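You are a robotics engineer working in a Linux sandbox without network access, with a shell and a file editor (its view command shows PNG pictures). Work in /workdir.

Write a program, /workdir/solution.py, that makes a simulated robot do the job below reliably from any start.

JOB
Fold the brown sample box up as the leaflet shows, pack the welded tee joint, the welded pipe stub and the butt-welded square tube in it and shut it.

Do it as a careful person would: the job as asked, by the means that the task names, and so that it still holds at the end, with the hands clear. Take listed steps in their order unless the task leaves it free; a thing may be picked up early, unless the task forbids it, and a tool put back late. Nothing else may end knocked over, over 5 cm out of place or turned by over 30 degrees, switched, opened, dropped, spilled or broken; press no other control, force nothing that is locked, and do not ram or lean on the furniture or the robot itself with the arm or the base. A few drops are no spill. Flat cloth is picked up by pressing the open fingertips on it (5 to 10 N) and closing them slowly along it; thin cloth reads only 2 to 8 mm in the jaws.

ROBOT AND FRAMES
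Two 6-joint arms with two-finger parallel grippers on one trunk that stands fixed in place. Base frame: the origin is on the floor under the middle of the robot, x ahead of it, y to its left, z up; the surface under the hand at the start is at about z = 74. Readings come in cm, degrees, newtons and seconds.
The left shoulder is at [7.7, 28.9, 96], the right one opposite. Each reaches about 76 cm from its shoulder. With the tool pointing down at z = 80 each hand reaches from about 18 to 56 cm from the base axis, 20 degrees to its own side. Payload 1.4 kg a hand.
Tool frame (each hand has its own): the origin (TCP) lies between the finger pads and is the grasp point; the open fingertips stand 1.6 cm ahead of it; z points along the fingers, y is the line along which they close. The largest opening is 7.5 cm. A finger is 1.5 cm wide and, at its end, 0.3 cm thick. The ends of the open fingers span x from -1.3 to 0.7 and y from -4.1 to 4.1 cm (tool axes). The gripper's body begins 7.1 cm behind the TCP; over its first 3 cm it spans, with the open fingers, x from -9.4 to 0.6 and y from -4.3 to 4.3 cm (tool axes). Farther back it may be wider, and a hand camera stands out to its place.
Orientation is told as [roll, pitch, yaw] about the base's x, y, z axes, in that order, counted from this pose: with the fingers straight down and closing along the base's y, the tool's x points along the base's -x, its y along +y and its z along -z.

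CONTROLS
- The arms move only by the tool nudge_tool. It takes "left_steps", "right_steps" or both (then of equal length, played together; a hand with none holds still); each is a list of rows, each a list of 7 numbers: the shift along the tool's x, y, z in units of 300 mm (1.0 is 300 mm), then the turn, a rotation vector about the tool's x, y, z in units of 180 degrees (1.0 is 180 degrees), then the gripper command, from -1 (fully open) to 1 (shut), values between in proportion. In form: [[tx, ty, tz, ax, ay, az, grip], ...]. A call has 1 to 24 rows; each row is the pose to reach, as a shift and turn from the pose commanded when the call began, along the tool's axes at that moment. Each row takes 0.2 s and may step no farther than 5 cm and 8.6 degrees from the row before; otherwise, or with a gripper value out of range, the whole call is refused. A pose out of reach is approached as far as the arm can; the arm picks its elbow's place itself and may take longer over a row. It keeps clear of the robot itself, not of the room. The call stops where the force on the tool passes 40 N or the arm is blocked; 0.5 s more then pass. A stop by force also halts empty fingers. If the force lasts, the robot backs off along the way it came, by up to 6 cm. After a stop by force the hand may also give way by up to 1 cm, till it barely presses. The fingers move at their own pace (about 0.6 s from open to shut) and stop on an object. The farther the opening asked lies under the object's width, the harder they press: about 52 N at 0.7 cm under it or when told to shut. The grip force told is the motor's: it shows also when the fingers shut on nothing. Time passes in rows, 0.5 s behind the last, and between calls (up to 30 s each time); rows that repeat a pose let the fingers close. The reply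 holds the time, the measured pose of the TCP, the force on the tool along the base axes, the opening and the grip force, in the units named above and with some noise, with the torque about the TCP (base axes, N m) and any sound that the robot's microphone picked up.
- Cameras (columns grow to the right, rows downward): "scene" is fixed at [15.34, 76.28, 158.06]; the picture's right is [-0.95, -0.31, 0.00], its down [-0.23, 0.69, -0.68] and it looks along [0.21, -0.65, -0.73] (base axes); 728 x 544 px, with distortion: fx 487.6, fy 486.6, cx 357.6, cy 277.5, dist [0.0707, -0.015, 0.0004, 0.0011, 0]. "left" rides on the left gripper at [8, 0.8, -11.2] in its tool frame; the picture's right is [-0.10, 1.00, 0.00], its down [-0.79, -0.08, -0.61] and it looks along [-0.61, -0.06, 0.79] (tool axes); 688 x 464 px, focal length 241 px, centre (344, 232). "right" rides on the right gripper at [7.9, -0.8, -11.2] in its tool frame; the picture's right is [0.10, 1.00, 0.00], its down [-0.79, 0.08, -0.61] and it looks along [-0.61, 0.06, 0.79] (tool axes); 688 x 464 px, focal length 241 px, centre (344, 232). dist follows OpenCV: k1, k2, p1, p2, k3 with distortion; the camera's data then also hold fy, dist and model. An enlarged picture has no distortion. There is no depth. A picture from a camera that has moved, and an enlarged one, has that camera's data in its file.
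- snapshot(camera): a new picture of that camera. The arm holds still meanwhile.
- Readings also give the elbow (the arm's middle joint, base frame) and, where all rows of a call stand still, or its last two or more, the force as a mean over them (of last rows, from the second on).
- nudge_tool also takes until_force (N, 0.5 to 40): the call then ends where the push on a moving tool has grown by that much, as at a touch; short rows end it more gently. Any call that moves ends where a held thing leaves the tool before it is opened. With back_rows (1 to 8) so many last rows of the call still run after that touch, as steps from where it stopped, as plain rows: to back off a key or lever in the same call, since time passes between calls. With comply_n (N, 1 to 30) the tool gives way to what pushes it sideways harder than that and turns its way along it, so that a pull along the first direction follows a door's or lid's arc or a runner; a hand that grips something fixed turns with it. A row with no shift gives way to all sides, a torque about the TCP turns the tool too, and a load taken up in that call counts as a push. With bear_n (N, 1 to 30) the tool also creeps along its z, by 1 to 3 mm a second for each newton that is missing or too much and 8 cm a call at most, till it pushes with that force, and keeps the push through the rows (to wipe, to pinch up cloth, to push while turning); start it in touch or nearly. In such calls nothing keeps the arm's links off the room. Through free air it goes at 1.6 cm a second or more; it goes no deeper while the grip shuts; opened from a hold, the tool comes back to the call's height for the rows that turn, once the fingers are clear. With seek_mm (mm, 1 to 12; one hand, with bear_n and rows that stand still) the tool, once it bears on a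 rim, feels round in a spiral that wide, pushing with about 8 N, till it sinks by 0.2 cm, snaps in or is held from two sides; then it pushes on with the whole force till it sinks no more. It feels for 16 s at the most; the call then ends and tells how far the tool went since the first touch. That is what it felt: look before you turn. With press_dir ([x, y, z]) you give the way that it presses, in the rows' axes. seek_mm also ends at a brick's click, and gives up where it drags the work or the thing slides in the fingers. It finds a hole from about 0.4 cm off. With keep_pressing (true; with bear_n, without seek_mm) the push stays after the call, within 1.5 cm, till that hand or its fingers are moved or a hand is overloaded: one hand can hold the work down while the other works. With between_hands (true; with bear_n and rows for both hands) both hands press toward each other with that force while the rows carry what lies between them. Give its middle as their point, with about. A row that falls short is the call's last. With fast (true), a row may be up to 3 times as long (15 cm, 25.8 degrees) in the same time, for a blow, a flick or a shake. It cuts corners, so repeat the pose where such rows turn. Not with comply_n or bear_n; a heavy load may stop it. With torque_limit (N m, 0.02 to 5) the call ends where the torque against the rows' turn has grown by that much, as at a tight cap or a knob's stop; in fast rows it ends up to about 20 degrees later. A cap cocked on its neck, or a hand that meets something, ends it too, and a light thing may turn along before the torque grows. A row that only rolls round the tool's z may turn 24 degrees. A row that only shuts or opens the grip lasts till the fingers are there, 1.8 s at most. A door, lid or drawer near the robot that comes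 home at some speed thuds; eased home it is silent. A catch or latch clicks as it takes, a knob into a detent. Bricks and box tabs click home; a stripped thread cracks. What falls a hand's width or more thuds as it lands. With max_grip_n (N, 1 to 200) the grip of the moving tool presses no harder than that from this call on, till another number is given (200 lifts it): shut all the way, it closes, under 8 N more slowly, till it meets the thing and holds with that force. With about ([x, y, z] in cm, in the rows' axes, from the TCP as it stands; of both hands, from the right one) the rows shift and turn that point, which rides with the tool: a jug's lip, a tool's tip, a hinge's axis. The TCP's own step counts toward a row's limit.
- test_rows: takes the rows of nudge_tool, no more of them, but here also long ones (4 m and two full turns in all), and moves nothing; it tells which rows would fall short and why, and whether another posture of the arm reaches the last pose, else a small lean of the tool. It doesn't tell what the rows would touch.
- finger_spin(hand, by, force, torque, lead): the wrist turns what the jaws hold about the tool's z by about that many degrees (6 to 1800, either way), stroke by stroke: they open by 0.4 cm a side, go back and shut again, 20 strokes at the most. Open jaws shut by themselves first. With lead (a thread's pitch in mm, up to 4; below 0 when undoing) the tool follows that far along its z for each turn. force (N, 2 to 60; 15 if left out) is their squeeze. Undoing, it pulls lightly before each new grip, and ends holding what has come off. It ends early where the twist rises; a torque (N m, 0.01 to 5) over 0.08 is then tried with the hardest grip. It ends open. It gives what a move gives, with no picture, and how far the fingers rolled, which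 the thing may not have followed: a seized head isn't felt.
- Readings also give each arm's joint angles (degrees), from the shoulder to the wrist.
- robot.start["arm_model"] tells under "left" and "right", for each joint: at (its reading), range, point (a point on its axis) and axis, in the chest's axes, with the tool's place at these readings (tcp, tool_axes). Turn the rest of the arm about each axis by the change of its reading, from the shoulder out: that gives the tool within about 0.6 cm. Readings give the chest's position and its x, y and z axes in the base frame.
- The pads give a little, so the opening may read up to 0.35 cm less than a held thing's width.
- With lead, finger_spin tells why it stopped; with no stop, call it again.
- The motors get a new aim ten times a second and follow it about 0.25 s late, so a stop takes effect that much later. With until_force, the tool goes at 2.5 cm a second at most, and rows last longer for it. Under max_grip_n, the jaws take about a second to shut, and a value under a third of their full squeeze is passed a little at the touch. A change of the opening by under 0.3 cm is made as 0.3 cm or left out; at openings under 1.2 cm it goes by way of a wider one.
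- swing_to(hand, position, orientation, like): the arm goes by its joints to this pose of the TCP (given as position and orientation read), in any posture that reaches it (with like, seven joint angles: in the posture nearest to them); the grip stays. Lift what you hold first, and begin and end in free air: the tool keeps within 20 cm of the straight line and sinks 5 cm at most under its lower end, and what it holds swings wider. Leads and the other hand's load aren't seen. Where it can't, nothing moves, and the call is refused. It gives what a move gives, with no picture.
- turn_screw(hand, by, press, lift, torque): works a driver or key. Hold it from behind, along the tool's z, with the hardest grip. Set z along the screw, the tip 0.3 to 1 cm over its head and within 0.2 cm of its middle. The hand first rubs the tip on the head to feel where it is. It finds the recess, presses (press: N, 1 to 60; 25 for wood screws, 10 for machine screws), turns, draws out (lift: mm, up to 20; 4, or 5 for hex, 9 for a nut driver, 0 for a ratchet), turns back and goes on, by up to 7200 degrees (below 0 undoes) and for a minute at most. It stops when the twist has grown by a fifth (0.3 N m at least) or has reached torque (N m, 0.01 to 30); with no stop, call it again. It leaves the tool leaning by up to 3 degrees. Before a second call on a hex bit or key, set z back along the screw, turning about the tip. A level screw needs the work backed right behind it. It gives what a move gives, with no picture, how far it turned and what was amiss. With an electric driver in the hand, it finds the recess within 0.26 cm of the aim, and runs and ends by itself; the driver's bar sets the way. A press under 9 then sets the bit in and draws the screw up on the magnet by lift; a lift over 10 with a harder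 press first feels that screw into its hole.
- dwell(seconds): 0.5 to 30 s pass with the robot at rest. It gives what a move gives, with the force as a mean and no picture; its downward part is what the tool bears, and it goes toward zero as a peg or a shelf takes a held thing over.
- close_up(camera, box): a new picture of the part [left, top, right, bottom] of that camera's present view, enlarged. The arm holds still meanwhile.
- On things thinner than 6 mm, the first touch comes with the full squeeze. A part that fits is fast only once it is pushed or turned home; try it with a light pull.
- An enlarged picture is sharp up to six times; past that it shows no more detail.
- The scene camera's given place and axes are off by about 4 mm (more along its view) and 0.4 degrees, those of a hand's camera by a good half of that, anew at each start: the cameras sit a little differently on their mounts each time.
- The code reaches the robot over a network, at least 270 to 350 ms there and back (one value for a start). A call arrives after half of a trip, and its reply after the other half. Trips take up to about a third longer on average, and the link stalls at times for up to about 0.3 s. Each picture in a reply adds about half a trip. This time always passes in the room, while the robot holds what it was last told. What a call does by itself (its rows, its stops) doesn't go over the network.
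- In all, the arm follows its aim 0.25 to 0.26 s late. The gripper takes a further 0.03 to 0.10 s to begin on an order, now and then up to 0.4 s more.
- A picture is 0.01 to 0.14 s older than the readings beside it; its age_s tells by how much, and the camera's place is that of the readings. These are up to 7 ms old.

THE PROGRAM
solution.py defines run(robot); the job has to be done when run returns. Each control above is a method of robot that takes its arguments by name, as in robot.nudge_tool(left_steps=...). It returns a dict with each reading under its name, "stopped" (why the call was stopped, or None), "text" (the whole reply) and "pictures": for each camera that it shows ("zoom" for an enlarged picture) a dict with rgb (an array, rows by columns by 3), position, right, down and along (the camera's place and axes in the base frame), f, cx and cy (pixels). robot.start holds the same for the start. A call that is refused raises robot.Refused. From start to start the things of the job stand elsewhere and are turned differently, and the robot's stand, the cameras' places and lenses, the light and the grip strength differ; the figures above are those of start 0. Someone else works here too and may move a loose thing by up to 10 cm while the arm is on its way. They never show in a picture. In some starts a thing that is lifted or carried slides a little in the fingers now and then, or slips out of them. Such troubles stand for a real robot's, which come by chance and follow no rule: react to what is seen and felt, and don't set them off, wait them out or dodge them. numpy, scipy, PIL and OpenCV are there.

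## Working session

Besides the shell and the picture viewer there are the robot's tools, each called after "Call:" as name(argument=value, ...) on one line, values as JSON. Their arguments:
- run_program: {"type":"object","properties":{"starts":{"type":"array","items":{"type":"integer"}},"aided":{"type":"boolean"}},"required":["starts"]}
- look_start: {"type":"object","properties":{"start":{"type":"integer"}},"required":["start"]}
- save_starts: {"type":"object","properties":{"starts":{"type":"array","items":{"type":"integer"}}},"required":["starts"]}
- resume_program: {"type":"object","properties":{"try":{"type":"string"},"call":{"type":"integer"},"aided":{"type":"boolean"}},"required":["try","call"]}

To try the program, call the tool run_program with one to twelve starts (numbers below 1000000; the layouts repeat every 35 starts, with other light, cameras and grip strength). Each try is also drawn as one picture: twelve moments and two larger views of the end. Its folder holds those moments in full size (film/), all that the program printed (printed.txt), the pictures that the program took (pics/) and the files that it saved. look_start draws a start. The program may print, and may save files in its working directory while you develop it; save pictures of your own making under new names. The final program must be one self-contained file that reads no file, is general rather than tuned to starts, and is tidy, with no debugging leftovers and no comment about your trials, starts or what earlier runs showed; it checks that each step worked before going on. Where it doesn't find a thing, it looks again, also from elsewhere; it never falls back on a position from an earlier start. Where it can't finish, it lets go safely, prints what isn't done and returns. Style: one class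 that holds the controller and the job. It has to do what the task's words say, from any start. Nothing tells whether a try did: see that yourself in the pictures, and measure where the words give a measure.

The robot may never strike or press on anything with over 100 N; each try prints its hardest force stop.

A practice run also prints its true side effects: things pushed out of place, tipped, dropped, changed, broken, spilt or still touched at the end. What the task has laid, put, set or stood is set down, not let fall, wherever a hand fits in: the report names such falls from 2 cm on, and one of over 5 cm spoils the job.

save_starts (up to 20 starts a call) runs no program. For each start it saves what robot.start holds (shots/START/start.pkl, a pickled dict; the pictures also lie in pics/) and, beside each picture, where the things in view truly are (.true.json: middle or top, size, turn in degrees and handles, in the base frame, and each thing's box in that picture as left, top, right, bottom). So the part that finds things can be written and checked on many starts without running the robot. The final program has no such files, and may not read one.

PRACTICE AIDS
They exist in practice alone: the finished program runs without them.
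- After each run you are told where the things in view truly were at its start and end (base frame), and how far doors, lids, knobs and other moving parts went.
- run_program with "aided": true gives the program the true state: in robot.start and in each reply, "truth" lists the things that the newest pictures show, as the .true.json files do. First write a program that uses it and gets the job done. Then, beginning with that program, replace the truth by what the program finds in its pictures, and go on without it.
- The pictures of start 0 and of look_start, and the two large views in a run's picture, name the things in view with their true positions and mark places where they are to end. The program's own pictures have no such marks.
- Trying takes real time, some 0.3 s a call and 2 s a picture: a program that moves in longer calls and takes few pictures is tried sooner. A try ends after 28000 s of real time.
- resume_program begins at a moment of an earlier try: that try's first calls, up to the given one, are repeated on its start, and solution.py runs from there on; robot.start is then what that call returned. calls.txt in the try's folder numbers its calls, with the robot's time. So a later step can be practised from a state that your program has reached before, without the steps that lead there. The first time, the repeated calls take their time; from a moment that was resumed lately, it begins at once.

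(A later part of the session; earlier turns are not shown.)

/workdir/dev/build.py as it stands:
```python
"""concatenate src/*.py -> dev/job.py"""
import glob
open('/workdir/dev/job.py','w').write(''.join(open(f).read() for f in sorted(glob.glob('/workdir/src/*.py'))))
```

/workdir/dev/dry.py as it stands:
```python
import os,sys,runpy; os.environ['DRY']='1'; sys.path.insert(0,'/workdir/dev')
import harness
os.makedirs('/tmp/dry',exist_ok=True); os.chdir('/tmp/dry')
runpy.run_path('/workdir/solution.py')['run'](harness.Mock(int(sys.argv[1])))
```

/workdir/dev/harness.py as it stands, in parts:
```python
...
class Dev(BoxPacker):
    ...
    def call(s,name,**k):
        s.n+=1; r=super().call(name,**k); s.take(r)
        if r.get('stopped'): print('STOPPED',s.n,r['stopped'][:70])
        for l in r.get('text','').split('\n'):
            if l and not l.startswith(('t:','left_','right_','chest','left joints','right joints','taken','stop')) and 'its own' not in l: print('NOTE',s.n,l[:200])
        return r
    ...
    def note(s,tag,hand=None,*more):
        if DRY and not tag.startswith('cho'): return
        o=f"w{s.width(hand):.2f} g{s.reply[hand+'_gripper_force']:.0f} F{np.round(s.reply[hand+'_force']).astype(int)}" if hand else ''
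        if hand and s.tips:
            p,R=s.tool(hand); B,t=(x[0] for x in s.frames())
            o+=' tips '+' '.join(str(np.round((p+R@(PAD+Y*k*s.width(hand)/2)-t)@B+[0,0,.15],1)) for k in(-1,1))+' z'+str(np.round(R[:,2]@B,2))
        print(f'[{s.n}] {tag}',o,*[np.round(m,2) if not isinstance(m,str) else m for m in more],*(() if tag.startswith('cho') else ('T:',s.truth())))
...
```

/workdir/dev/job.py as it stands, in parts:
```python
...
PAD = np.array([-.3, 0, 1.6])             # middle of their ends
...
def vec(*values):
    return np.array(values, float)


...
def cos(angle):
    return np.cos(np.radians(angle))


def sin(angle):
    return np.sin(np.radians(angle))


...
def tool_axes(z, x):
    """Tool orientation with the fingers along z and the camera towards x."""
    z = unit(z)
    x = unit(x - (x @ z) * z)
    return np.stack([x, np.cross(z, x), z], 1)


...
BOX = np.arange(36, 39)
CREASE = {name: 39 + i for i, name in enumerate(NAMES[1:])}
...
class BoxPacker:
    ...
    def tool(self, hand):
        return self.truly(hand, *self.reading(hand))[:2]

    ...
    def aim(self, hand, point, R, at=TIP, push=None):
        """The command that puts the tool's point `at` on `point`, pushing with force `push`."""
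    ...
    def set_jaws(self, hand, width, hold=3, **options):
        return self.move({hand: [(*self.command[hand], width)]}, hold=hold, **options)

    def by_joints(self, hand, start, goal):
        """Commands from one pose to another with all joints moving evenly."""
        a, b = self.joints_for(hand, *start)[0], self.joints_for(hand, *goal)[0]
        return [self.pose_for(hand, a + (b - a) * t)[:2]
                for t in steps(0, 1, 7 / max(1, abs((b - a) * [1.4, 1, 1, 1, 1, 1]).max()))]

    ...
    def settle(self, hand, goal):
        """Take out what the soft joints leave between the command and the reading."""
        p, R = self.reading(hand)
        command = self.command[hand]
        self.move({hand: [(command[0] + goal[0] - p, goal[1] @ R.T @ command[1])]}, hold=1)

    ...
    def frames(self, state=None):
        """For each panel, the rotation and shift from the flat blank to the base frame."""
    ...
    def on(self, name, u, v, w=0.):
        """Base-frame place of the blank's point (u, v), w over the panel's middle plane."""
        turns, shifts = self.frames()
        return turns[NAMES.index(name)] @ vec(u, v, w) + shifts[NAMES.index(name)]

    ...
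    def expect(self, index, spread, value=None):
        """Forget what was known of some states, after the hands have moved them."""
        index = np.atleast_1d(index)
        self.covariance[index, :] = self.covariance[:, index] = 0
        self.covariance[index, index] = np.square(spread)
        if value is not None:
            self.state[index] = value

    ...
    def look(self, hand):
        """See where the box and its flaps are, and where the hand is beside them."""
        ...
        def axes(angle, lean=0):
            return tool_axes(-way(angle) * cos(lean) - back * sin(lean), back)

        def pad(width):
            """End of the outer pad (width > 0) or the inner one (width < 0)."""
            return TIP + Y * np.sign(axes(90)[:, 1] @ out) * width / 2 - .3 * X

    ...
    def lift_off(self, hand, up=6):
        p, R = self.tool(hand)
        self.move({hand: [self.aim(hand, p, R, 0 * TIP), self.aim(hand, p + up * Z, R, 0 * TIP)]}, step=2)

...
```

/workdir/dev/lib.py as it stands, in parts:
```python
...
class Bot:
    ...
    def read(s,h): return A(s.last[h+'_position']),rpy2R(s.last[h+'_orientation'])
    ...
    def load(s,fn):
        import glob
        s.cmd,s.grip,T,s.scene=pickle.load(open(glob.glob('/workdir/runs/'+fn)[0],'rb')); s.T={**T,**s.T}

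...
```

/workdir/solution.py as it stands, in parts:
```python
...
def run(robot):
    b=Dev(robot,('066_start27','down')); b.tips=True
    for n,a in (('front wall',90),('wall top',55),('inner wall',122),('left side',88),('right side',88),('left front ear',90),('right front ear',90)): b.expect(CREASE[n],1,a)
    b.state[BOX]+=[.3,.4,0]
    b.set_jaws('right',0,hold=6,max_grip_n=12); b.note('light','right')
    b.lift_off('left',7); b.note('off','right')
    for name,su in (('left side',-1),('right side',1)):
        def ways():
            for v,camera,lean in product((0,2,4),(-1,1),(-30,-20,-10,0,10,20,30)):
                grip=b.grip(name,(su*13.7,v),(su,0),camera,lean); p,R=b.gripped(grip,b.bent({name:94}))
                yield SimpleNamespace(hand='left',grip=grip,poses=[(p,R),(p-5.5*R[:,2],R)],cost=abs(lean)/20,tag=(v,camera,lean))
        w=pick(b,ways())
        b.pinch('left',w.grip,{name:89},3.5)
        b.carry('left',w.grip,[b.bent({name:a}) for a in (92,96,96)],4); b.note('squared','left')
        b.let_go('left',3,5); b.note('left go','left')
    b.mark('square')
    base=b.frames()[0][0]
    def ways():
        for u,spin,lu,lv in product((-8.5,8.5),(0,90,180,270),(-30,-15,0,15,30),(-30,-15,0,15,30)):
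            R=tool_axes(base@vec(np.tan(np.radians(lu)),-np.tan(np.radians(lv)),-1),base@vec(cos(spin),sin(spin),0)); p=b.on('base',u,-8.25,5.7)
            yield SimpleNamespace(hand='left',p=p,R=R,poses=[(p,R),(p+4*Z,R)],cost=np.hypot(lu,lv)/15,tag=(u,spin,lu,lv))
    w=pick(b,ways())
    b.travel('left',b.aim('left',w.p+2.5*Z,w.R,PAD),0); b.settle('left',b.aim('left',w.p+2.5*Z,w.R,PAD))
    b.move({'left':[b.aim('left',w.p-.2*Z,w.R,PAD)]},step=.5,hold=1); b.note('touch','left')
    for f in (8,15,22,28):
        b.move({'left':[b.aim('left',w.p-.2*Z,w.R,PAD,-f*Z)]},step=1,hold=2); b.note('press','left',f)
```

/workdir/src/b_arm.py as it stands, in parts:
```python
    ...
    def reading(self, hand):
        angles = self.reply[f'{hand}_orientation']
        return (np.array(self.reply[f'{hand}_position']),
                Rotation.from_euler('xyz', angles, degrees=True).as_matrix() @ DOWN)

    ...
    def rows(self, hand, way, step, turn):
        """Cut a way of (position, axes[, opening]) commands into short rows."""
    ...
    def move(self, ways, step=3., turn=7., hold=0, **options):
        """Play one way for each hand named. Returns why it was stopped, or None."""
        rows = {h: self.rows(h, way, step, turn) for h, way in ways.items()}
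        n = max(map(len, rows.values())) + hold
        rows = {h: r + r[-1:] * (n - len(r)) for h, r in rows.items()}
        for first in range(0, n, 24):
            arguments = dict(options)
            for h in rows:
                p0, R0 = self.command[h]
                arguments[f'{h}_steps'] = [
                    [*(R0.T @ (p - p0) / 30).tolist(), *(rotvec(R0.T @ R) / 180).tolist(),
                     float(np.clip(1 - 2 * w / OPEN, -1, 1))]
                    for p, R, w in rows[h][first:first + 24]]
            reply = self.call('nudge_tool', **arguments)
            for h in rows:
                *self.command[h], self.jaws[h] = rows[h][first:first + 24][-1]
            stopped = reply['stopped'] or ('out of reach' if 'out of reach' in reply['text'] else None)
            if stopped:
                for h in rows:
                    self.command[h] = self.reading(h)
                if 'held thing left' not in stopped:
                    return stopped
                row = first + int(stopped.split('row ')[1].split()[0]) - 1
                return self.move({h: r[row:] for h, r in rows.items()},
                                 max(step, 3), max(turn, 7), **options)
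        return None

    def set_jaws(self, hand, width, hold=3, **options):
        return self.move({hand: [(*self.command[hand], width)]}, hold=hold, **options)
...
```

Call:
resume_program(try="066_start27", call=222, aided=true)

```text
start 27: the program crashed; ended at 503 s after 19 calls; force stops 0; side effects: sample box front is still touched; sample box inner is still touched; picture: runs/067_start27/film.png
truly, at the start (base frame, cm): brown sample box middle [42.6, 14.8, 74.1], turned 8.0 degrees; welded tee joint middle [27.0, -19.1, 75.3], turned 24.0 degrees; brown sample box inside top [42.5, 15.0, 74.3], turned 8.0 degrees; welded pipe stub middle [38.2, -19.8, 75.3], turned 172.0 degrees; butt-welded square tube middle [48.7, -13.4, 75.2], turned 116.0 degrees; brown sample box inner wall middle [44.8, -2.3, 74.1], turned to -0.0 degrees (shut 90.0, open 0.0); brown sample box left front ear middle [31.4, 2.0, 74.1], turned to -0.0 degrees (shut 90.0, open 0.0); brown sample box wall top middle [44.4, 0.7, 74.1], turned to -0.0 degrees (shut 90.0, open 0.0); brown sample box left side middle [29.9, 13.2, 74.1], turned to 0.0 degrees (shut 90.0, open 0.0); brown sample box front wall middle [44.1, 3.6, 74.1], turned to -0.0 degrees (shut 90.0, open 0.0); brown sample box left back ear middle [28.4, 24.3, 74.1], turned to 0.0 degrees (shut 90.0, open 0.0); brown sample box back wall middle [41.1, 26.1, 74.1], turned to -0.0 degrees (shut 90.0, open 0.0); brown sample box right front ear middle [56.7, 5.4, 74.1], turned to -0.0 degrees (shut 90.0, open 0.0); brown sample box left lid wing middle [27.9, 35.6, 74.1], turned to 0.0 degrees (shut 90.0, open 0.0); brown sample box right side middle [55.3, 16.5, 74.1], turned to 0.0 degrees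 (shut 90.0, open 0.0); brown sample box lid middle [39.6, 36.8, 74.1], turned to 0.0 degrees (shut 90.0, open 0.0)
truly, at the end (base frame, cm): brown sample box middle [33.9, 19.5, 74.2], turned -20.0 degrees; brown sample box inside top [34.0, 19.7, 74.4], turned -20.0 degrees; butt-welded square tube middle [48.7, -13.4, 75.2], turned 116.0 degrees; brown sample box inner wall middle [31.2, 12.1, 77.2], turned to 120.5 degrees (shut 90.0, open 0.0); brown sample box front wall middle [31.0, 11.4, 76.8], turned to 90.4 degrees (shut 90.0, open 0.0); brown sample box wall top middle [31.1, 11.6, 79.7], turned to 54.9 degrees (shut 90.0, open 0.0); brown sample box right front ear middle [38.0, 9.2, 76.9], turned to 89.9 degrees (shut 90.0, open 0.0); brown sample box right side middle [43.5, 16.1, 76.9], turned to 87.8 degrees (shut 90.0, open 0.0); brown sample box left side middle [24.2, 22.9, 76.9], turned to 87.8 degrees (shut 90.0, open 0.0); brown sample box right back ear middle [43.8, 25.3, 77.1], turned to 80.5 degrees (shut 90.0, open 0.0); brown sample box left back ear middle [29.9, 30.3, 77.1], turned to 80.4 degrees (shut 90.0, open 0.0); brown sample box back wall middle [37.7, 30.2, 74.3], turned to -1.0 degrees (shut 90.0, open 0.0); sample box leaflet middle [69.3, 19.0, 87.3], turned -86.0 degrees; brown sample box lid middle [41.3, 40.4, 74.2], turned to -0.1 degrees (shut 90.0, open 0.0); brown sample box right lid wing middle [52.5, 36.7, 74.2], turned to 0.2 degrees (shut 90.0, open 0.0); brown sample box left lid wing middle [30.4, 44.6, 74.2], turned to 0.1 degrees (shut 90.0, open 0.0)
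truly, parts that move: brown sample box inner wall turns from 90 (shut) to 0 (open) degrees: -0 at the start, -0 to 122.2 on the way, 120.5 at the end; brown sample box left front ear turns from 90 (shut) to 0 (open) degrees: -0 at the start, -0 to 102.5 on the way, 89.9 at the end; brown sample box wall top turns from 90 (shut) to 0 (open) degrees: -0 at the start, -0 to 54.9 on the way, 54.9 at the end; brown sample box left side turns from 90 (shut) to 0 (open) degrees: 0 at the start, 0 to 87.8 on the way, 87.8 at the end; brown sample box front wall turns from 90 (shut) to 0 (open) degrees: -0 at the start, -0 to 91.3 on the way, 90.4 at the end; brown sample box left back ear turns from 90 (shut) to 0 (open) degrees: 0 at the start, 0 to 80.6 on the way, 80.4 at the end; brown sample box back wall turns from 90 (shut) to 0 (open) degrees: -0 at the start, -1 to 0.1 on the way, -1 at the end; brown sample box right front ear turns from 90 (shut) to 0 (open) degrees: -0 at the start, -0 to 102.5 on the way, 89.9 at the end
w1.10 g8 F[-4 -4  4] tips [ 2.3 -7.7  2.6] [ 2.3 -8.7  2.5] z[ 0.    0.09 -1.  ] T: FW=90 WT=53 IW=122 LS=88 LFE=90 LBE=80 RS=88 RFE=90 RBE=81 |33.9,19.5,-20
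[224] off w1.10 g8 F[0 0 6] tips [ 2.2 -7.6  2.6] [ 2.2 -8.7  2.5] z[ 0.    0.09 -1.  ] T: FW=90 WT=54 IW=121 LS=88 LFE=90 LBE=80 RS=88 RFE=90 RBE=81 |33.9,19.5,-20
(np.float64(8.0), np.float64(8.0), np.float64(3.2918847733546612)) (4, -1, -20)
[229] pinched w0.00 g40 F[1 0 0] tips [-10.3   1.9   8.3] [-10.3   1.9   8.3] z[ 0.01 -0.47 -0.88] T: FW=90 WT=54 IW=121 LS=88 LFE=90 LBE=80 RS=88 RFE=90 RBE=80 |33.9,19.5,-20 tilt 1 z74.2
[230] squared w0.00 g40 F[-1  0  0] tips [-9.7  2.4  7.5] [-9.7  2.4  7.5] z[-0.1  -0.44 -0.89] T: FW=90 WT=54 IW=121 LS=88 LFE=90 LBE=80 RS=88 RFE=90 RBE=80 |33.9,19.5,-20 tilt 1 z74.2
[232] left go w3.00 g0 F[-1  0 -1] tips [-7.7  3.7 15.7] [-10.6   3.5  16.3] z[-0.12 -0.58 -0.81] T: FW=90 WT=55 IW=121 LS=88 LFE=90 LBE=80 RS=88 RFE=90 RBE=80 |33.9,19.5,-20 tilt 1 z74.2
(np.float64(8.5), np.float64(8.5), np.float64(2.8450879614130486)) (4, 1, -10)
[237] pinched w0.00 g40 F[1 1 0] tips [10.1  3.3  7.2] [10.1  3.3  7.2] z[-0.04 -0.31 -0.95] T: FW=90 WT=55 IW=121 LS=88 LFE=90 LBE=80 RS=88 RFE=90 RBE=80 |33.9,19.5,-20 tilt 1 z74.2
[238] squared w0.00 g40 F[-5 -2  0] tips [8.7 3.1 6. ] [8.7 3.1 6. ] z[ 0.04 -0.29 -0.96] T: FW=90 WT=55 IW=121 LS=88 LFE=90 LBE=80 RS=88 RFE=90 RBE=80 |33.9,19.5,-20 tilt 1 z74.2
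[240] left go w3.00 g0 F[0 0 0] tips [ 9.9  4.5 13.9] [ 6.9  4.1 14. ] z[ 0.01 -0.42 -0.91] T: FW=90 WT=55 IW=120 LS=88 LFE=90 LBE=80 RS=88 RFE=90 RBE=80 |33.9,19.5,-20 tilt 1 z74.2
MARK square call 240 t 501.2
(np.float64(2.494700327351574), np.float64(5.884421298396555), np.float64(0.8315667757838581)) (8.5, 270, -15, 30)
NOTE 241 left hand out of reach, approached as far as the arm can: row 4 (row 4: joint 4 at its end (1 is at the shoulder); short by 1.7 cm and 3.0 degrees)
Traceback (most recent call last):
  File "solution.py", line 36, in run
    b.travel('left',b.aim('left',w.p+2.5*Z,w.R,PAD),0); b.settle('left',b.aim('left',w.p+2.5*Z,w.R,PAD))
    ~~~~~~~~^^^^^^^^^^^^^^^^^^^^^^^^^^^^^^^^^^^^^^^^^^
  File "/workdir/dev/job.py", line 361, in travel
    raise Trouble(f'the {hand} arm was stopped on its way')
job.Trouble: the left arm was stopped on its way
```

```bash
cd /workdir && head -12 runs/067_start27/printed.txt
```

```text
[223] light w1.10 g8 F[-4 -4  4] tips [ 2.3 -7.7  2.6] [ 2.3 -8.7  2.5] z[ 0.    0.09 -1.  ] T: FW=90 WT=53 IW=122 LS=88 LFE=90 LBE=80 RS=88 RFE=90 RBE=81 |33.9,19.5,-20
[224] off w1.10 g8 F[0 0 6] tips [ 2.2 -7.6  2.6] [ 2.2 -8.7  2.5] z[ 0.    0.09 -1.  ] T: FW=90 WT=54 IW=121 LS=88 LFE=90 LBE=80 RS=88 RFE=90 RBE=81 |33.9,19.5,-20
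(np.float64(8.0), np.float64(8.0), np.float64(3.2918847733546612)) (4, -1, -20)
[229] pinched w0.00 g40 F[1 0 0] tips [-10.3   1.9   8.3] [-10.3   1.9   8.3] z[ 0.01 -0.47 -0.88] T: FW=90 WT=54 IW=121 LS=88 LFE=90 LBE=80 RS=88 RFE=90 RBE=80 |33.9,19.5,-20 tilt 1 z74.2
[230] squared w0.00 g40 F[-1  0  0] tips [-9.7  2.4  7.5] [-9.7  2.4  7.5] z[-0.1  -0.44 -0.89] T: FW=90 WT=54 IW=121 LS=88 LFE=90 LBE=80 RS=88 RFE=90 RBE=80 |33.9,19.5,-20 tilt 1 z74.2
[232] left go w3.00 g0 F[-1  0 -1] tips [-7.7  3.7 15.7] [-10.6   3.5  16.3] z[-0.12 -0.58 -0.81] T: FW=90 WT=55 IW=121 LS=88 LFE=90 LBE=80 RS=88 RFE=90 RBE=80 |33.9,19.5,-20 tilt 1 z74.2
(np.float64(8.5), np.float64(8.5), np.float64(2.8450879614130486)) (4, 1, -10)
[237] pinched w0.00 g40 F[1 1 0] tips [10.1  3.3  7.2] [10.1  3.3  7.2] z[-0.04 -0.31 -0.95] T: FW=90 WT=55 IW=121 LS=88 LFE=90 LBE=80 RS=88 RFE=90 RBE=80 |33.9,19.5,-20 tilt 1 z74.2
[238] squared w0.00 g40 F[-5 -2  0] tips [8.7 3.1 6. ] [8.7 3.1 6. ] z[ 0.04 -0.29 -0.96] T: FW=90 WT=55 IW=121 LS=88 LFE=90 LBE=80 RS=88 RFE=90 RBE=80 |33.9,19.5,-20 tilt 1 z74.2
[240] left go w3.00 g0 F[0 0 0] tips [ 9.9  4.5 13.9] [ 6.9  4.1 14. ] z[ 0.01 -0.42 -0.91] T: FW=90 WT=55 IW=120 LS=88 LFE=90 LBE=80 RS=88 RFE=90 RBE=80 |33.9,19.5,-20 tilt 1 z74.2
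MARK square call 240 t 501.2
(np.float64(2.494700327351574), np.float64(5.884421298396555), np.float64(0.8315667757838581)) (8.5, 270, -15, 30)
```

```bash
cd /workdir && python3 - <<'E'
s=open('src/b_arm.py').read()
old=s[s.index("            if stopped:\n                for h in rows:"):s.index("        return None\n\n    def set_jaws")]
new='''            if stopped:
                rest = {h: [self.command[h]] for h in HANDS}
                self.command = {h: self.reading(h) for h in HANDS}
                if 'held thing left' not in stopped:
                    return stopped
                row = first + int(stopped.split('row ')[1].split()[0]) - 1
                rest.update({h: r[row:] for h, r in rows.items()})
                return self.move(rest, max(step, 3), max(turn, 7), **options)
'''
s=s.replace(old,new); open('src/b_arm.py','w').write(s)
s=open('solution.py').read()
s=s.replace("    b.state[BOX]+=[.3,.4,0]\n","    b.state[BOX]+=[.3,.4,0]; b.command['left']=b.reading('left')\n")
open('solution.py','w').write(s)
E
grep -n "held thing" runs/066_start27/calls.txt | head -3; tail -3 runs/066_start27/calls.txt | cut -c1-300; python3 - <<'E'
import pickle
d=pickle.load(open('/workdir/runs/054_start27/mark_sq.pkl','rb')); print(d['reply']['text'][:1500])
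E
```

```text
221 463.1 s nudge_tool
222 464.4 s nudge_tool
223 466.4 s nudge_tool
t: 477.8
left_position: [30.75, 16.57, 75.57]
left_orientation: [-25.4, 5.1, 22.3]
left_force: [-0.1, 1.1, 17.2]
left_mean force: [-0.72, -0.14, 17.66]
left_torque: [0.02, -0.26, 0.04]
left_gripper_width: 0.0
left_gripper_force: 35.0
left_joint angles: [9.6, 27.4, 0.0, 137.2, 5.3, 66.0, 35.2]
left_elbow: [19.99, 27.59, 119.39]
right_position: [35.14, 3.6, 76.42]
right_orientation: [-3.0, 4.4, 20.7]
right_force: [-1.0, -1.8, -0.2]
right_mean force: [-1.44, -3.16, -0.1]
right_torque: [0.0, 0.09, 0.01]
right_gripper_width: 0.84
right_gripper_force: 52.3
right_joint angles: [46.8, 66.5, 0.0, 52.2, 66.6, 90.7, 26.1]
right_elbow: [23.9, -10.89, 106.51]
right joints allow a turn about the tool's z of: [90.0, -150.0]
chest position: [-0.02, -0.01, 96.02]
chest axes: [[1.0, 0.0, 0.0002], [0.0, 1.0, 0.0001], [-0.0002, -0.0001, 1.0]]
```

Call:
resume_program(try="066_start27", call=222, aided=true)

```text
start 27: the program ran to its end; ended at 516 s after 26 calls; force stops 0; side effects: sample box front is still touched; sample box roll is still touched; sample box inner is still touched; picture: runs/068_start27/film.png
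truly, at the start (base frame, cm): brown sample box middle [42.6, 14.8, 74.1], turned 8.0 degrees; welded tee joint middle [27.0, -19.1, 75.3], turned 24.0 degrees; brown sample box inside top [42.5, 15.0, 74.3], turned 8.0 degrees; welded pipe stub middle [38.2, -19.8, 75.3], turned 172.0 degrees; butt-welded square tube middle [48.7, -13.4, 75.2], turned 116.0 degrees; brown sample box inner wall middle [44.8, -2.3, 74.1], turned to -0.0 degrees (shut 90.0, open 0.0); brown sample box left front ear middle [31.4, 2.0, 74.1], turned to -0.0 degrees (shut 90.0, open 0.0); brown sample box wall top middle [44.4, 0.7, 74.1], turned to -0.0 degrees (shut 90.0, open 0.0); brown sample box left side middle [29.9, 13.2, 74.1], turned to 0.0 degrees (shut 90.0, open 0.0); brown sample box front wall middle [44.1, 3.6, 74.1], turned to -0.0 degrees (shut 90.0, open 0.0); brown sample box left back ear middle [28.4, 24.3, 74.1], turned to 0.0 degrees (shut 90.0, open 0.0); brown sample box back wall middle [41.1, 26.1, 74.1], turned to -0.0 degrees (shut 90.0, open 0.0); brown sample box right front ear middle [56.7, 5.4, 74.1], turned to -0.0 degrees (shut 90.0, open 0.0); brown sample box left lid wing middle [27.9, 35.6, 74.1], turned to 0.0 degrees (shut 90.0, open 0.0); brown sample box right side middle [55.3, 16.5, 74.1], turned to 0.0 degrees (shut 90.0, open 0.0); brown sample box lid middle [39.6, 36.8, 74.1], turned to 0.0 degrees (shut 90.0, open 0.0)
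truly, at the end (base frame, cm): brown sample box middle [34.3, 19.2, 74.7], turned -20.0 degrees; welded tee joint middle [27.0, -19.1, 75.3], turned 24.0 degrees; brown sample box inside top [34.3, 19.3, 74.9], turned -20.0 degrees; butt-welded square tube middle [48.7, -13.4, 75.2], turned 116.0 degrees; brown sample box inner wall middle [31.5, 11.5, 77.2], turned to 116.6 degrees (shut 90.0, open 0.0); brown sample box front wall middle [31.3, 10.9, 76.8], turned to 90.3 degrees (shut 90.0, open 0.0); brown sample box wall top middle [31.3, 11.0, 79.6], turned to 63.1 degrees (shut 90.0, open 0.0); brown sample box right side middle [43.7, 15.6, 77.4], turned to 91.7 degrees (shut 90.0, open 0.0); brown sample box left side middle [24.6, 22.5, 77.4], turned to 89.6 degrees (shut 90.0, open 0.0); brown sample box right back ear middle [43.9, 24.9, 77.9], turned to 80.5 degrees (shut 90.0, open 0.0); brown sample box left back ear middle [30.4, 30.1, 78.0], turned to 73.8 degrees (shut 90.0, open 0.0); brown sample box back wall middle [38.1, 29.8, 75.4], turned to -2.6 degrees (shut 90.0, open 0.0); sample box leaflet middle [69.3, 19.0, 87.3], turned -86.0 degrees; brown sample box right lid wing middle [52.9, 36.4, 75.4], turned to 0.2 degrees (shut 90.0, open 0.0); brown sample box lid middle [41.7, 40.0, 75.4], turned to -1.2 degrees (shut 90.0, open 0.0); brown sample box left lid wing middle [30.8, 44.3, 75.4], turned to 0.1 degrees (shut 90.0, open 0.0)
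truly, parts that move: brown sample box inner wall turns from 90 (shut) to 0 (open) degrees: -0 at the start, -0 to 122.2 on the way, 116.6 at the end; brown sample box left front ear turns from 90 (shut) to 0 (open) degrees: -0 at the start, -0 to 90 on the way, 90 at the end; brown sample box wall top turns from 90 (shut) to 0 (open) degrees: -0 at the start, -0 to 63.1 on the way, 63.1 at the end; brown sample box left side turns from 90 (shut) to 0 (open) degrees: 0 at the start, 0 to 91.7 on the way, 89.6 at the end; brown sample box front wall turns from 90 (shut) to 0 (open) degrees: -0 at the start, -0 to 90.5 on the way, 90.3 at the end; brown sample box left back ear turns from 90 (shut) to 0 (open) degrees: 0 at the start, 0 to 80.4 on the way, 73.8 at the end; brown sample box back wall turns from 90 (shut) to 0 (open) degrees: -0 at the start, -2.6 to -0 on the way, -2.6 at the end; brown sample box right front ear turns from 90 (shut) to 0 (open) degrees: -0 at the start, -0 to 90 on the way, 89.8 at the end
0
(np.float64(8.0), np.float64(8.0), np.float64(3.2918847733546612)) (4, -1, -20)
[229] pinched w0.23 g52 F[0 1 0] tips [-10.4   4.1   3.6] [-10.6   4.1   3.6] z[ 0.01 -0.34 -0.94] T: FW=90 WT=54 IW=121 LS=88 LFE=90 LBE=80 RS=88 RFE=90 RBE=80 |33.9,19.5,-20
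[230] squared w0.23 g52 F[-3  1  2] tips [-9.4  4.3  3.5] [-9.7  4.3  3.5] z[-0.07 -0.33 -0.94] T: FW=90 WT=55 IW=121 LS=92 LFE=90 LBE=80 RS=88 RFE=90 RBE=80 |34.6,19.2,-21
[232] left go w3.02 g0 F[ 0 -1  0] tips [-7.6  5.9  7.8] [-10.6   5.9   8.1] z[-0.08 -0.33 -0.94] T: FW=90 WT=55 IW=121 LS=92 LFE=90 LBE=74 RS=88 RFE=90 RBE=80 |34.6,19.2,-21
(np.float64(8.5), np.float64(8.5), np.float64(3.0468681080356608)) (4, 1, -10)
[238] pinched w0.23 g52 F[1 0 0] tips [10.2  4.1  3.7] [10.   4.1  3.7] z[-0.02 -0.17 -0.98] T: FW=90 WT=55 IW=121 LS=92 LFE=90 LBE=74 RS=88 RFE=90 RBE=80 |34.6,19.2,-21
[239] squared w0.27 g52 F[4 1 4] tips [9.6 4.2 3.6] [9.4 4.2 3.6] z[ 0.08 -0.17 -0.98] T: FW=90 WT=55 IW=121 LS=90 LFE=90 LBE=74 RS=92 RFE=90 RBE=80 |34.3,19.2,-20
[241] left go w2.96 g0 F[ 2 -2 -2] tips [10.   4.7  7.3] [7.  4.7 7.1] z[ 0.06 -0.16 -0.98] T: FW=90 WT=55 IW=121 LS=90 LFE=90 LBE=74 RS=92 RFE=90 RBE=80 |34.3,19.2,-20
MARK square call 241 t 501.2
(np.float64(2.9718106894235534), np.float64(5.0137410649978555), np.float64(0.9906035631411845)) (8.5, 270, -15, 30)
WARN call 242 gap 0.2 joint 8 plat 24.1
[244] touch w0.00 g40 F[0 1 1] tips [ 8.6 -8.3  6.2] [ 8.6 -8.3  6.2] z[-0.22 -0.49 -0.84] T: FW=90 WT=58 IW=121 BW=-3 LS=90 LFE=90 LBE=74 RS=92 RFE=90 RBE=80 |34.3,19.2,-20 tilt 4 z74.7
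WARN call 245 gap -0.7 joint 15 plat 24.3
[245] press w0.00 g40 F[-1  0  9] tips [ 8.7 -8.1  5.9] [ 8.7 -8.1  5.9] z[-0.22 -0.48 -0.85] 8 T: FW=90 WT=59 IW=120 BW=-3 LS=90 LFE=90 LBE=74 RS=92 RFE=90 RBE=80 |34.3,19.2,-20 tilt 4 z74.7
WARN call 246 gap -3.0 joint 18 plat 24.2
[246] press w0.00 g40 F[-1  0 15] tips [ 8.7 -8.1  5.8] [ 8.7 -8.1  5.8] z[-0.22 -0.48 -0.85] 15 T: FW=90 WT=60 IW=119 BW=-3 LS=90 LFE=90 LBE=74 RS=92 RFE=90 RBE=80 |34.3,19.2,-20 tilt 4 z74.7
WARN call 247 gap -3.2 joint 21 plat 24.3
[247] press w0.00 g40 F[ 1 -1 21] tips [ 8.7 -8.1  5.7] [ 8.7 -8.1  5.7] z[-0.22 -0.48 -0.85] 22 T: FW=90 WT=61 IW=119 BW=-3 LS=90 LFE=90 LBE=74 RS=92 RFE=90 RBE=80 |34.3,19.2,-20 tilt 4 z74.7
WARN call 248 gap -1.6 joint 24 plat 24.2
[248] press w0.00 g40 F[ 0  0 26] tips [ 8.6 -8.1  5.6] [ 8.6 -8.1  5.6] z[-0.22 -0.48 -0.85] 28 T: FW=90 WT=63 IW=117 BW=-3 LS=90 LFE=90 LBE=74 RS=92 RFE=90 RBE=80 |34.3,19.2,-20 tilt 4 z74.7
```

```bash
cd /workdir
cat > solution.py <<'E'
import sys; sys.path.insert(0,'/workdir/dev')
from harness import *
def run(robot):
    b=Dev(robot,('068_start27','square')); b.tips=True; b.reply=robot.start; b.n=248
    def jaws(w,hold=4,**k):
        b.call('nudge_tool',right_steps=[[0,0,0,0,0,0,1-2*w/7.5]]*hold,**k); b.note(f'jaws {w}','right')
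    for w in (1.5,1.1,1.6,1.1,2.2,1.1,.9):
        jaws(w,max_grip_n=200)
E
```

```text
(no output)
```

Call:
resume_program(try="068_start27", call=248, aided=true)

```text
start 27: the program ran to its end; ended at 530 s after 7 calls; force stops 0; side effects: sample box front is still touched; sample box roll is still touched; sample box inner is still touched; picture: runs/069_start27/film.png
truly, at the start (base frame, cm): brown sample box middle [42.6, 14.8, 74.1], turned 8.0 degrees; welded tee joint middle [27.0, -19.1, 75.3], turned 24.0 degrees; brown sample box inside top [42.5, 15.0, 74.3], turned 8.0 degrees; welded pipe stub middle [38.2, -19.8, 75.3], turned 172.0 degrees; butt-welded square tube middle [48.7, -13.4, 75.2], turned 116.0 degrees; brown sample box inner wall middle [44.8, -2.3, 74.1], turned to -0.0 degrees (shut 90.0, open 0.0); brown sample box left front ear middle [31.4, 2.0, 74.1], turned to -0.0 degrees (shut 90.0, open 0.0); brown sample box wall top middle [44.4, 0.7, 74.1], turned to -0.0 degrees (shut 90.0, open 0.0); brown sample box left side middle [29.9, 13.2, 74.1], turned to 0.0 degrees (shut 90.0, open 0.0); brown sample box front wall middle [44.1, 3.6, 74.1], turned to -0.0 degrees (shut 90.0, open 0.0); brown sample box left back ear middle [28.4, 24.3, 74.1], turned to 0.0 degrees (shut 90.0, open 0.0); brown sample box back wall middle [41.1, 26.1, 74.1], turned to -0.0 degrees (shut 90.0, open 0.0); brown sample box right front ear middle [56.7, 5.4, 74.1], turned to -0.0 degrees (shut 90.0, open 0.0); brown sample box left lid wing middle [27.9, 35.6, 74.1], turned to 0.0 degrees (shut 90.0, open 0.0); brown sample box right side middle [55.3, 16.5, 74.1], turned to 0.0 degrees (shut 90.0, open 0.0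); brown sample box lid middle [39.6, 36.8, 74.1], turned to 0.0 degrees (shut 90.0, open 0.0)
truly, at the end (base frame, cm): brown sample box middle [34.2, 19.1, 74.2], turned -19.0 degrees; welded tee joint middle [27.0, -19.1, 75.3], turned 24.0 degrees; brown sample box inside top [34.2, 19.3, 74.4], turned -19.0 degrees; butt-welded square tube middle [48.7, -13.4, 75.2], turned 116.0 degrees; brown sample box front wall middle [31.3, 10.9, 76.8], turned to 89.6 degrees (shut 90.0, open 0.0); brown sample box inner wall middle [31.6, 11.7, 77.1], turned to 105.1 degrees (shut 90.0, open 0.0); brown sample box wall top middle [31.4, 11.2, 79.6], turned to 70.3 degrees (shut 90.0, open 0.0); brown sample box right front ear middle [38.2, 8.8, 76.8], turned to 89.6 degrees (shut 90.0, open 0.0); brown sample box right side middle [43.7, 15.7, 76.9], turned to 90.8 degrees (shut 90.0, open 0.0); brown sample box left front ear middle [24.6, 13.6, 76.8], turned to 89.6 degrees (shut 90.0, open 0.0); brown sample box left side middle [24.5, 22.5, 76.9], turned to 89.1 degrees (shut 90.0, open 0.0); brown sample box right back ear middle [43.9, 25.0, 76.9], turned to 80.5 degrees (shut 90.0, open 0.0); brown sample box left back ear middle [30.2, 30.1, 77.0], turned to 73.8 degrees (shut 90.0, open 0.0); brown sample box back wall middle [37.9, 29.8, 74.3], turned to -0.6 degrees (shut 90.0, open 0.0); sample box leaflet middle [69.3, 19.0, 87.3], turned -86.0 degrees; brown sample box lid middle [41.5, 40.0, 74.2], turned to -0.2 degrees (shut 90.0, open 0.0)
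truly, parts that move: brown sample box inner wall turns from 90 (shut) to 0 (open) degrees: -0 at the start, -0 to 122.2 on the way, 105.1 at the end; brown sample box left front ear turns from 90 (shut) to 0 (open) degrees: -0 at the start, -0 to 90 on the way, 89.6 at the end; brown sample box wall top turns from 90 (shut) to 0 (open) degrees: -0 at the start, -0 to 75.2 on the way, 70.3 at the end; brown sample box left side turns from 90 (shut) to 0 (open) degrees: 0 at the start, 0 to 91.7 on the way, 89.1 at the end; brown sample box front wall turns from 90 (shut) to 0 (open) degrees: -0 at the start, -0 to 90.5 on the way, 89.6 at the end; brown sample box left back ear turns from 90 (shut) to 0 (open) degrees: 0 at the start, 0 to 80.4 on the way, 73.8 at the end; brown sample box back wall turns from 90 (shut) to 0 (open) degrees: -0 at the start, -2.6 to -0 on the way, -0.6 at the end; brown sample box right front ear turns from 90 (shut) to 0 (open) degrees: -0 at the start, -0 to 90 on the way, 89.6 at the end
[249] jaws 1.5 w1.50 g1 F[-1 -2  3] tips [ 1.8 -7.4  2.4] [ 1.8 -8.9  2.3] z[ 0.01  0.09 -1.  ] T: FW=89 WT=75 IW=95 BW=-2 LS=89 LFE=90 LBE=74 RS=91 RFE=90 RBE=80 |34.3,19.2,-20 tilt 2 z74.4
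[250] jaws 1.1 w1.27 g20 F[-1 -2  6] tips [ 1.8 -7.5  2.4] [ 1.8 -8.8  2.3] z[ 0.01  0.09 -1.  ] T: FW=89 WT=73 IW=100 LS=89 LFE=90 LBE=74 RS=91 RFE=90 RBE=80 |34.3,19.2,-20 tilt 1 z74.3
[251] jaws 1.6 w1.58 g0 F[-1 -3  2] tips [ 1.5 -7.4  2.2] [ 1.6 -8.9  2. ] z[ 0.    0.09 -1.  ] T: FW=89 WT=73 IW=100 LS=89 LFE=90 LBE=74 RS=91 RFE=90 RBE=80 |34.3,19.2,-20 tilt 1 z74.3
[252] jaws 1.1 w1.31 g26 F[-2 -4  4] tips [ 1.5 -7.5  2. ] [ 1.5 -8.8  1.9] z[ 0.    0.09 -1.  ] T: FW=89 WT=72 IW=100 LS=89 LFE=90 LBE=74 RS=91 RFE=90 RBE=80 |34.3,19.2,-20 tilt 1 z74.3
[253] jaws 2.2 w2.20 g0 F[-2 -2  1] tips [ 1.5 -7.1  1.9] [ 1.5 -9.2  1.7] z[-0.    0.09 -1.  ] T: FW=89 WT=73 IW=100 LS=89 LFE=90 LBE=74 RS=91 RFE=90 RBE=80 |34.3,19.2,-20 tilt 1 z74.2
[254] jaws 1.1 w1.31 g25 F[ 0 -1  1] tips [ 1.4 -7.6  1.4] [ 1.5 -8.9  1.3] z[-0.01  0.09 -1.  ] T: FW=89 WT=72 IW=102 LS=89 LFE=90 LBE=74 RS=91 RFE=90 RBE=80 |34.2,19.1,-19 tilt 1 z74.2
[255] jaws 0.9 w1.20 g27 F[ 0 -2  1] tips [ 1.4 -7.7  1.4] [ 1.4 -8.9  1.3] z[-0.01  0.08 -1.  ] T: FW=90 WT=70 IW=105 LS=89 LFE=90 LBE=74 RS=91 RFE=90 RBE=80 |34.2,19.1,-19
```

```bash
cd /workdir && cat > solution.py <<'E'
import sys; sys.path.insert(0,'/workdir/dev')
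from harness import *
def run(robot):
    b=Dev(robot,('068_start27','square')); b.tips=True; b.reply=robot.start; b.n=255
    def jaws(w,hold=4,turn=0,**k):
        r=b.call('nudge_tool',right_steps=[[0,0,0,turn/180,0,0,1-2*w/7.5]]*hold,**k); b.note(f'jaws {w}','right'); print([k for k in r if not k.startswith(('left','right','chest'))],r.get('sound'))
    R=b.tool('right')[1]; B=b.frames()[0][0]
    s=-np.sign(R[:,0]@B[:,0])
    jaws(2.2)
    jaws(2.2,turn=4*s); jaws(2.2,turn=4*s)
    for w in (1.3,1.1,.8,0,2.5):
        jaws(w)
E
```

```text
(no output)
```

Call:
resume_program(try="069_start27", call=255, aided=true)

```text
start 27: the program ran to its end; ended at 544 s after 8 calls; force stops 0; side effects: sample box roll is still touched; picture: runs/070_start27/film.png
truly, at the start (base frame, cm): brown sample box middle [42.6, 14.8, 74.1], turned 8.0 degrees; welded tee joint middle [27.0, -19.1, 75.3], turned 24.0 degrees; brown sample box inside top [42.5, 15.0, 74.3], turned 8.0 degrees; welded pipe stub middle [38.2, -19.8, 75.3], turned 172.0 degrees; butt-welded square tube middle [48.7, -13.4, 75.2], turned 116.0 degrees; brown sample box inner wall middle [44.8, -2.3, 74.1], turned to -0.0 degrees (shut 90.0, open 0.0); brown sample box left front ear middle [31.4, 2.0, 74.1], turned to -0.0 degrees (shut 90.0, open 0.0); brown sample box wall top middle [44.4, 0.7, 74.1], turned to -0.0 degrees (shut 90.0, open 0.0); brown sample box left side middle [29.9, 13.2, 74.1], turned to 0.0 degrees (shut 90.0, open 0.0); brown sample box front wall middle [44.1, 3.6, 74.1], turned to -0.0 degrees (shut 90.0, open 0.0); brown sample box left back ear middle [28.4, 24.3, 74.1], turned to 0.0 degrees (shut 90.0, open 0.0); brown sample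 box back wall middle [41.1, 26.1, 74.1], turned to -0.0 degrees (shut 90.0, open 0.0); brown sample box right front ear middle [56.7, 5.4, 74.1], turned to -0.0 degrees (shut 90.0, open 0.0); brown sample box left lid wing middle [27.9, 35.6, 74.1], turned to 0.0 degrees (shut 90.0, open 0.0); brown sample box right side middle [55.3, 16.5, 74.1], turned to 0.0 degrees (shut 90.0, open 0.0); brown sample box lid middle [39.6, 36.8, 74.1], turned to 0.0 degrees (shut 90.0, open 0.0)
truly, at the end (base frame, cm): brown sample box middle [34.2, 19.0, 74.1], turned -20.0 degrees; welded tee joint middle [27.0, -19.1, 75.3], turned 24.0 degrees; brown sample box inside top [34.3, 19.2, 74.3], turned -20.0 degrees; butt-welded square tube middle [48.7, -13.4, 75.2], turned 116.0 degrees; brown sample box front wall middle [31.3, 10.8, 76.8], turned to 89.5 degrees (shut 90.0, open 0.0); brown sample box inner wall middle [31.5, 11.5, 77.0], turned to 98.3 degrees (shut 90.0, open 0.0); brown sample box wall top middle [31.4, 11.2, 79.5], turned to 80.8 degrees (shut 90.0, open 0.0); brown sample box right front ear middle [38.2, 8.7, 76.9], turned to 89.6 degrees (shut 90.0, open 0.0); brown sample box right side middle [43.8, 15.6, 76.8], turned to 88.9 degrees (shut 90.0, open 0.0); brown sample box left side middle [24.6, 22.5, 76.8], turned to 88.9 degrees (shut 90.0, open 0.0); brown sample box right back ear middle [44.0, 24.8, 76.9], turned to 80.4 degrees (shut 90.0, open 0.0); brown sample box back wall middle [38.0, 29.7, 74.1], turned to -0.0 degrees (shut 90.0, open 0.0); brown sample box left back ear middle [30.3, 30.1, 76.9], turned to 73.8 degrees (shut 90.0, open 0.0); sample box leaflet middle [69.3, 19.0, 87.3], turned -86.0 degrees; brown sample box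 right lid wing middle [52.9, 36.2, 74.2], turned to 0.2 degrees (shut 90.0, open 0.0); brown sample box lid middle [41.7, 39.8, 74.1], turned to -0.0 degrees (shut 90.0, open 0.0)
truly, parts that move: brown sample box inner wall turns from 90 (shut) to 0 (open) degrees: -0 at the start, -0 to 116.8 on the way, 98.3 at the end; brown sample box left front ear turns from 90 (shut) to 0 (open) degrees: -0 at the start, -0 to -0 on the way, -0 at the end; brown sample box wall top turns from 90 (shut) to 0 (open) degrees: -0 at the start, -0 to 83.2 on the way, 80.8 at the end; brown sample box left side turns from 90 (shut) to 0 (open) degrees: 0 at the start, 0 to 89.6 on the way, 88.9 at the end; brown sample box front wall turns from 90 (shut) to 0 (open) degrees: -0 at the start, -0 to 90.4 on the way, 89.5 at the end; brown sample box left back ear turns from 90 (shut) to 0 (open) degrees: 0 at the start, 0 to 73.8 on the way, 73.8 at the end; brown sample box back wall turns from 90 (shut) to 0 (open) degrees: -0 at the start, -2.6 to -0 on the way, -0 at the end; brown sample box right front ear turns from 90 (shut) to 0 (open) degrees: -0 at the start, -0 to 89.6 on the way, 89.6 at the end
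[256] jaws 2.2 w2.19 g0 F[-1  0  0] tips [ 1.3 -7.3  1.3] [ 1.4 -9.4  1.1] z[-0.01  0.08 -1.  ] T: FW=90 WT=70 IW=105 LS=89 LFE=90 LBE=74 RS=91 RFE=90 RBE=80 |34.2,19.1,-19
['stopped', 'text', 't', 'truth', 'pictures'] None
[257] jaws 2.2 w2.19 g0 F[-2 -3  1] tips [ 1.3 -7.6  0.9] [ 1.3 -9.8  0.9] z[-0.01  0.   -1.  ] T: FW=90 WT=70 IW=105 LS=89 LFE=90 LBE=74 RS=91 RFE=90 RBE=80 |34.2,19.1,-19
['stopped', 'text', 't', 'truth', 'pictures'] None
[258] jaws 2.2 w2.19 g0 F[0 0 0] tips [ 1.2 -7.6  0.8] [ 1.3 -9.8  0.9] z[-0.01 -0.06 -1.  ] T: FW=90 WT=70 IW=105 LS=89 LFE=90 LBE=74 RS=91 RFE=90 RBE=80 |34.2,19.1,-19
['stopped', 'text', 't', 'truth', 'pictures'] None
STOPPED 259 stopped in row 2 (right hand): the held thing left the tool; the comma
NOTE 259 heard: click, click
[259] jaws 1.3 w1.31 g0 F[0 0 0] tips [ 1.4 -7.9  0.9] [ 1.4 -9.2  1. ] z[-0.01 -0.06 -1.  ] T: FW=90 WT=83 IW=96 LS=89 LFE=90 LBE=74 RS=89 RFE=90 RBE=80 |34.2,19.0,-19
['stopped', 'text', 't', 'heard', 'stopped in row 2 (right hand)', 'truth', 'pictures'] None
[260] jaws 1.1 w1.10 g3 F[0 1 0] tips [ 1.3 -8.   1. ] [ 1.3 -9.1  1. ] z[-0.01 -0.06 -1.  ] T: FW=90 WT=83 IW=96 LS=89 LFE=90 LBE=74 RS=89 RFE=90 RBE=80 |34.2,19.0,-19
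['stopped', 'text', 't', 'truth', 'pictures'] None
[261] jaws 0.8 w0.93 g17 F[2 3 0] tips [ 1.3 -8.2  1. ] [ 1.4 -9.1  1. ] z[-0.01 -0.06 -1.  ] T: FW=90 WT=83 IW=98 LS=89 LFE=90 LBE=74 RS=89 RFE=90 RBE=80 |34.2,19.0,-20
['stopped', 'text', 't', 'truth', 'pictures'] None
[262] jaws 0 w0.89 g52 F[ 0 -1 -1] tips [ 1.3 -8.2  1. ] [ 1.3 -9.   1. ] z[-0.01 -0.06 -1.  ] T: FW=90 WT=82 IW=98 LS=89 LFE=90 LBE=74 RS=89 RFE=90 RBE=80 |34.2,19.0,-20
['stopped', 'text', 't', 'truth', 'pictures'] None
[263] jaws 2.5 w2.49 g0 F[0 2 0] tips [ 1.3 -7.3  0.9] [ 1.4 -9.8  1.1] z[-0.01 -0.06 -1.  ] T: FW=90 WT=81 IW=98 LS=89 LFE=90 LBE=74 RS=89 RFE=90 RBE=80 |34.2,19.0,-20
['stopped', 'text', 't', 'truth', 'pictures'] None
```

```bash
cd /workdir
cat > solution.py <<'E'
import sys; sys.path.insert(0,'/workdir/dev')
from harness import *
def run(robot):
    b=Dev(robot,('066_start27','down')); b.tips=True
    for n,a in (('front wall',90),('wall top',55),('inner wall',122),('left side',88),('right side',88),('left front ear',90),('right front ear',90)): b.expect(CREASE[n],1,a)
    b.state[BOX]+=[.3,.4,0]; b.command['left']=b.reading('left')
    b.set_jaws('right',0,hold=6,max_grip_n=8); b.note('light','right')
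    b.lift_off('left',7)
    base=b.frames()[0][0]; u,spin,lu,lv=8.5,270,-15,30
    R=tool_axes(base@vec(np.tan(np.radians(lu)),-np.tan(np.radians(lv)),-1),base@vec(cos(spin),sin(spin),0)); p=b.on('base',u,-8.25,5.7)
    b.move({'left':b.by_joints('left',b.command['left'],b.aim('left',p+2.5*Z+5*base[:,1],R,PAD))})
    b.move({'left':[b.aim('left',p+2*Z,R,PAD)]},hold=1); b.settle('left',b.aim('left',p+2*Z,R,PAD)); b.look('left')
    p=b.on('base',u,-8.25,5.7)
    b.move({'left':[b.aim('left',p-.2*Z,R,PAD)]},step=.5,hold=1); b.note('touch','left')
    b.move({'left':[b.aim('left',p-.2*Z,R,PAD,-26*Z)]},step=1,hold=2); b.note('press','left')
    flap=b.flap('front wall',2.3,-1)
    for w in (2.2,1.,2.8,1.,3.2,1.,2.2,.6):
        b.move({'right':[(*b.aim('right',flap.hinge+(.15+(w-1)*.3)*flap.out+1.3*Z,flap.axes(93),flap.pad(w),-2*Z),w)]},hold=3,max_grip_n=200); b.note(f'w {w}','right')
E
python3 dev/dry.py 27
```

```text
WARN call 225 gap -0.1 joint 6 plat 9.9
WARN call 228 gap -1.3 joint 2 plat 23.7
WARN call 231 gap -1.2 joint 3 plat 23.6
WARN call 232 gap -3.9 joint 17 plat 23.5
WARN call 233 gap -1.2 joint 16 plat 7.8
WARN call 234 gap -1.1 joint 17 plat 8.1
WARN call 235 gap -1.0 joint 16 plat 8.3
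WARN call 236 gap -1.1 joint 17 plat 8.1
WARN call 237 gap -0.9 joint 15 plat 8.3
WARN call 238 gap -1.1 joint 17 plat 8.1
WARN call 239 gap -1.0 joint 16 plat 8.2
WARN call 240 gap -1.2 joint 17 plat 8.1
```

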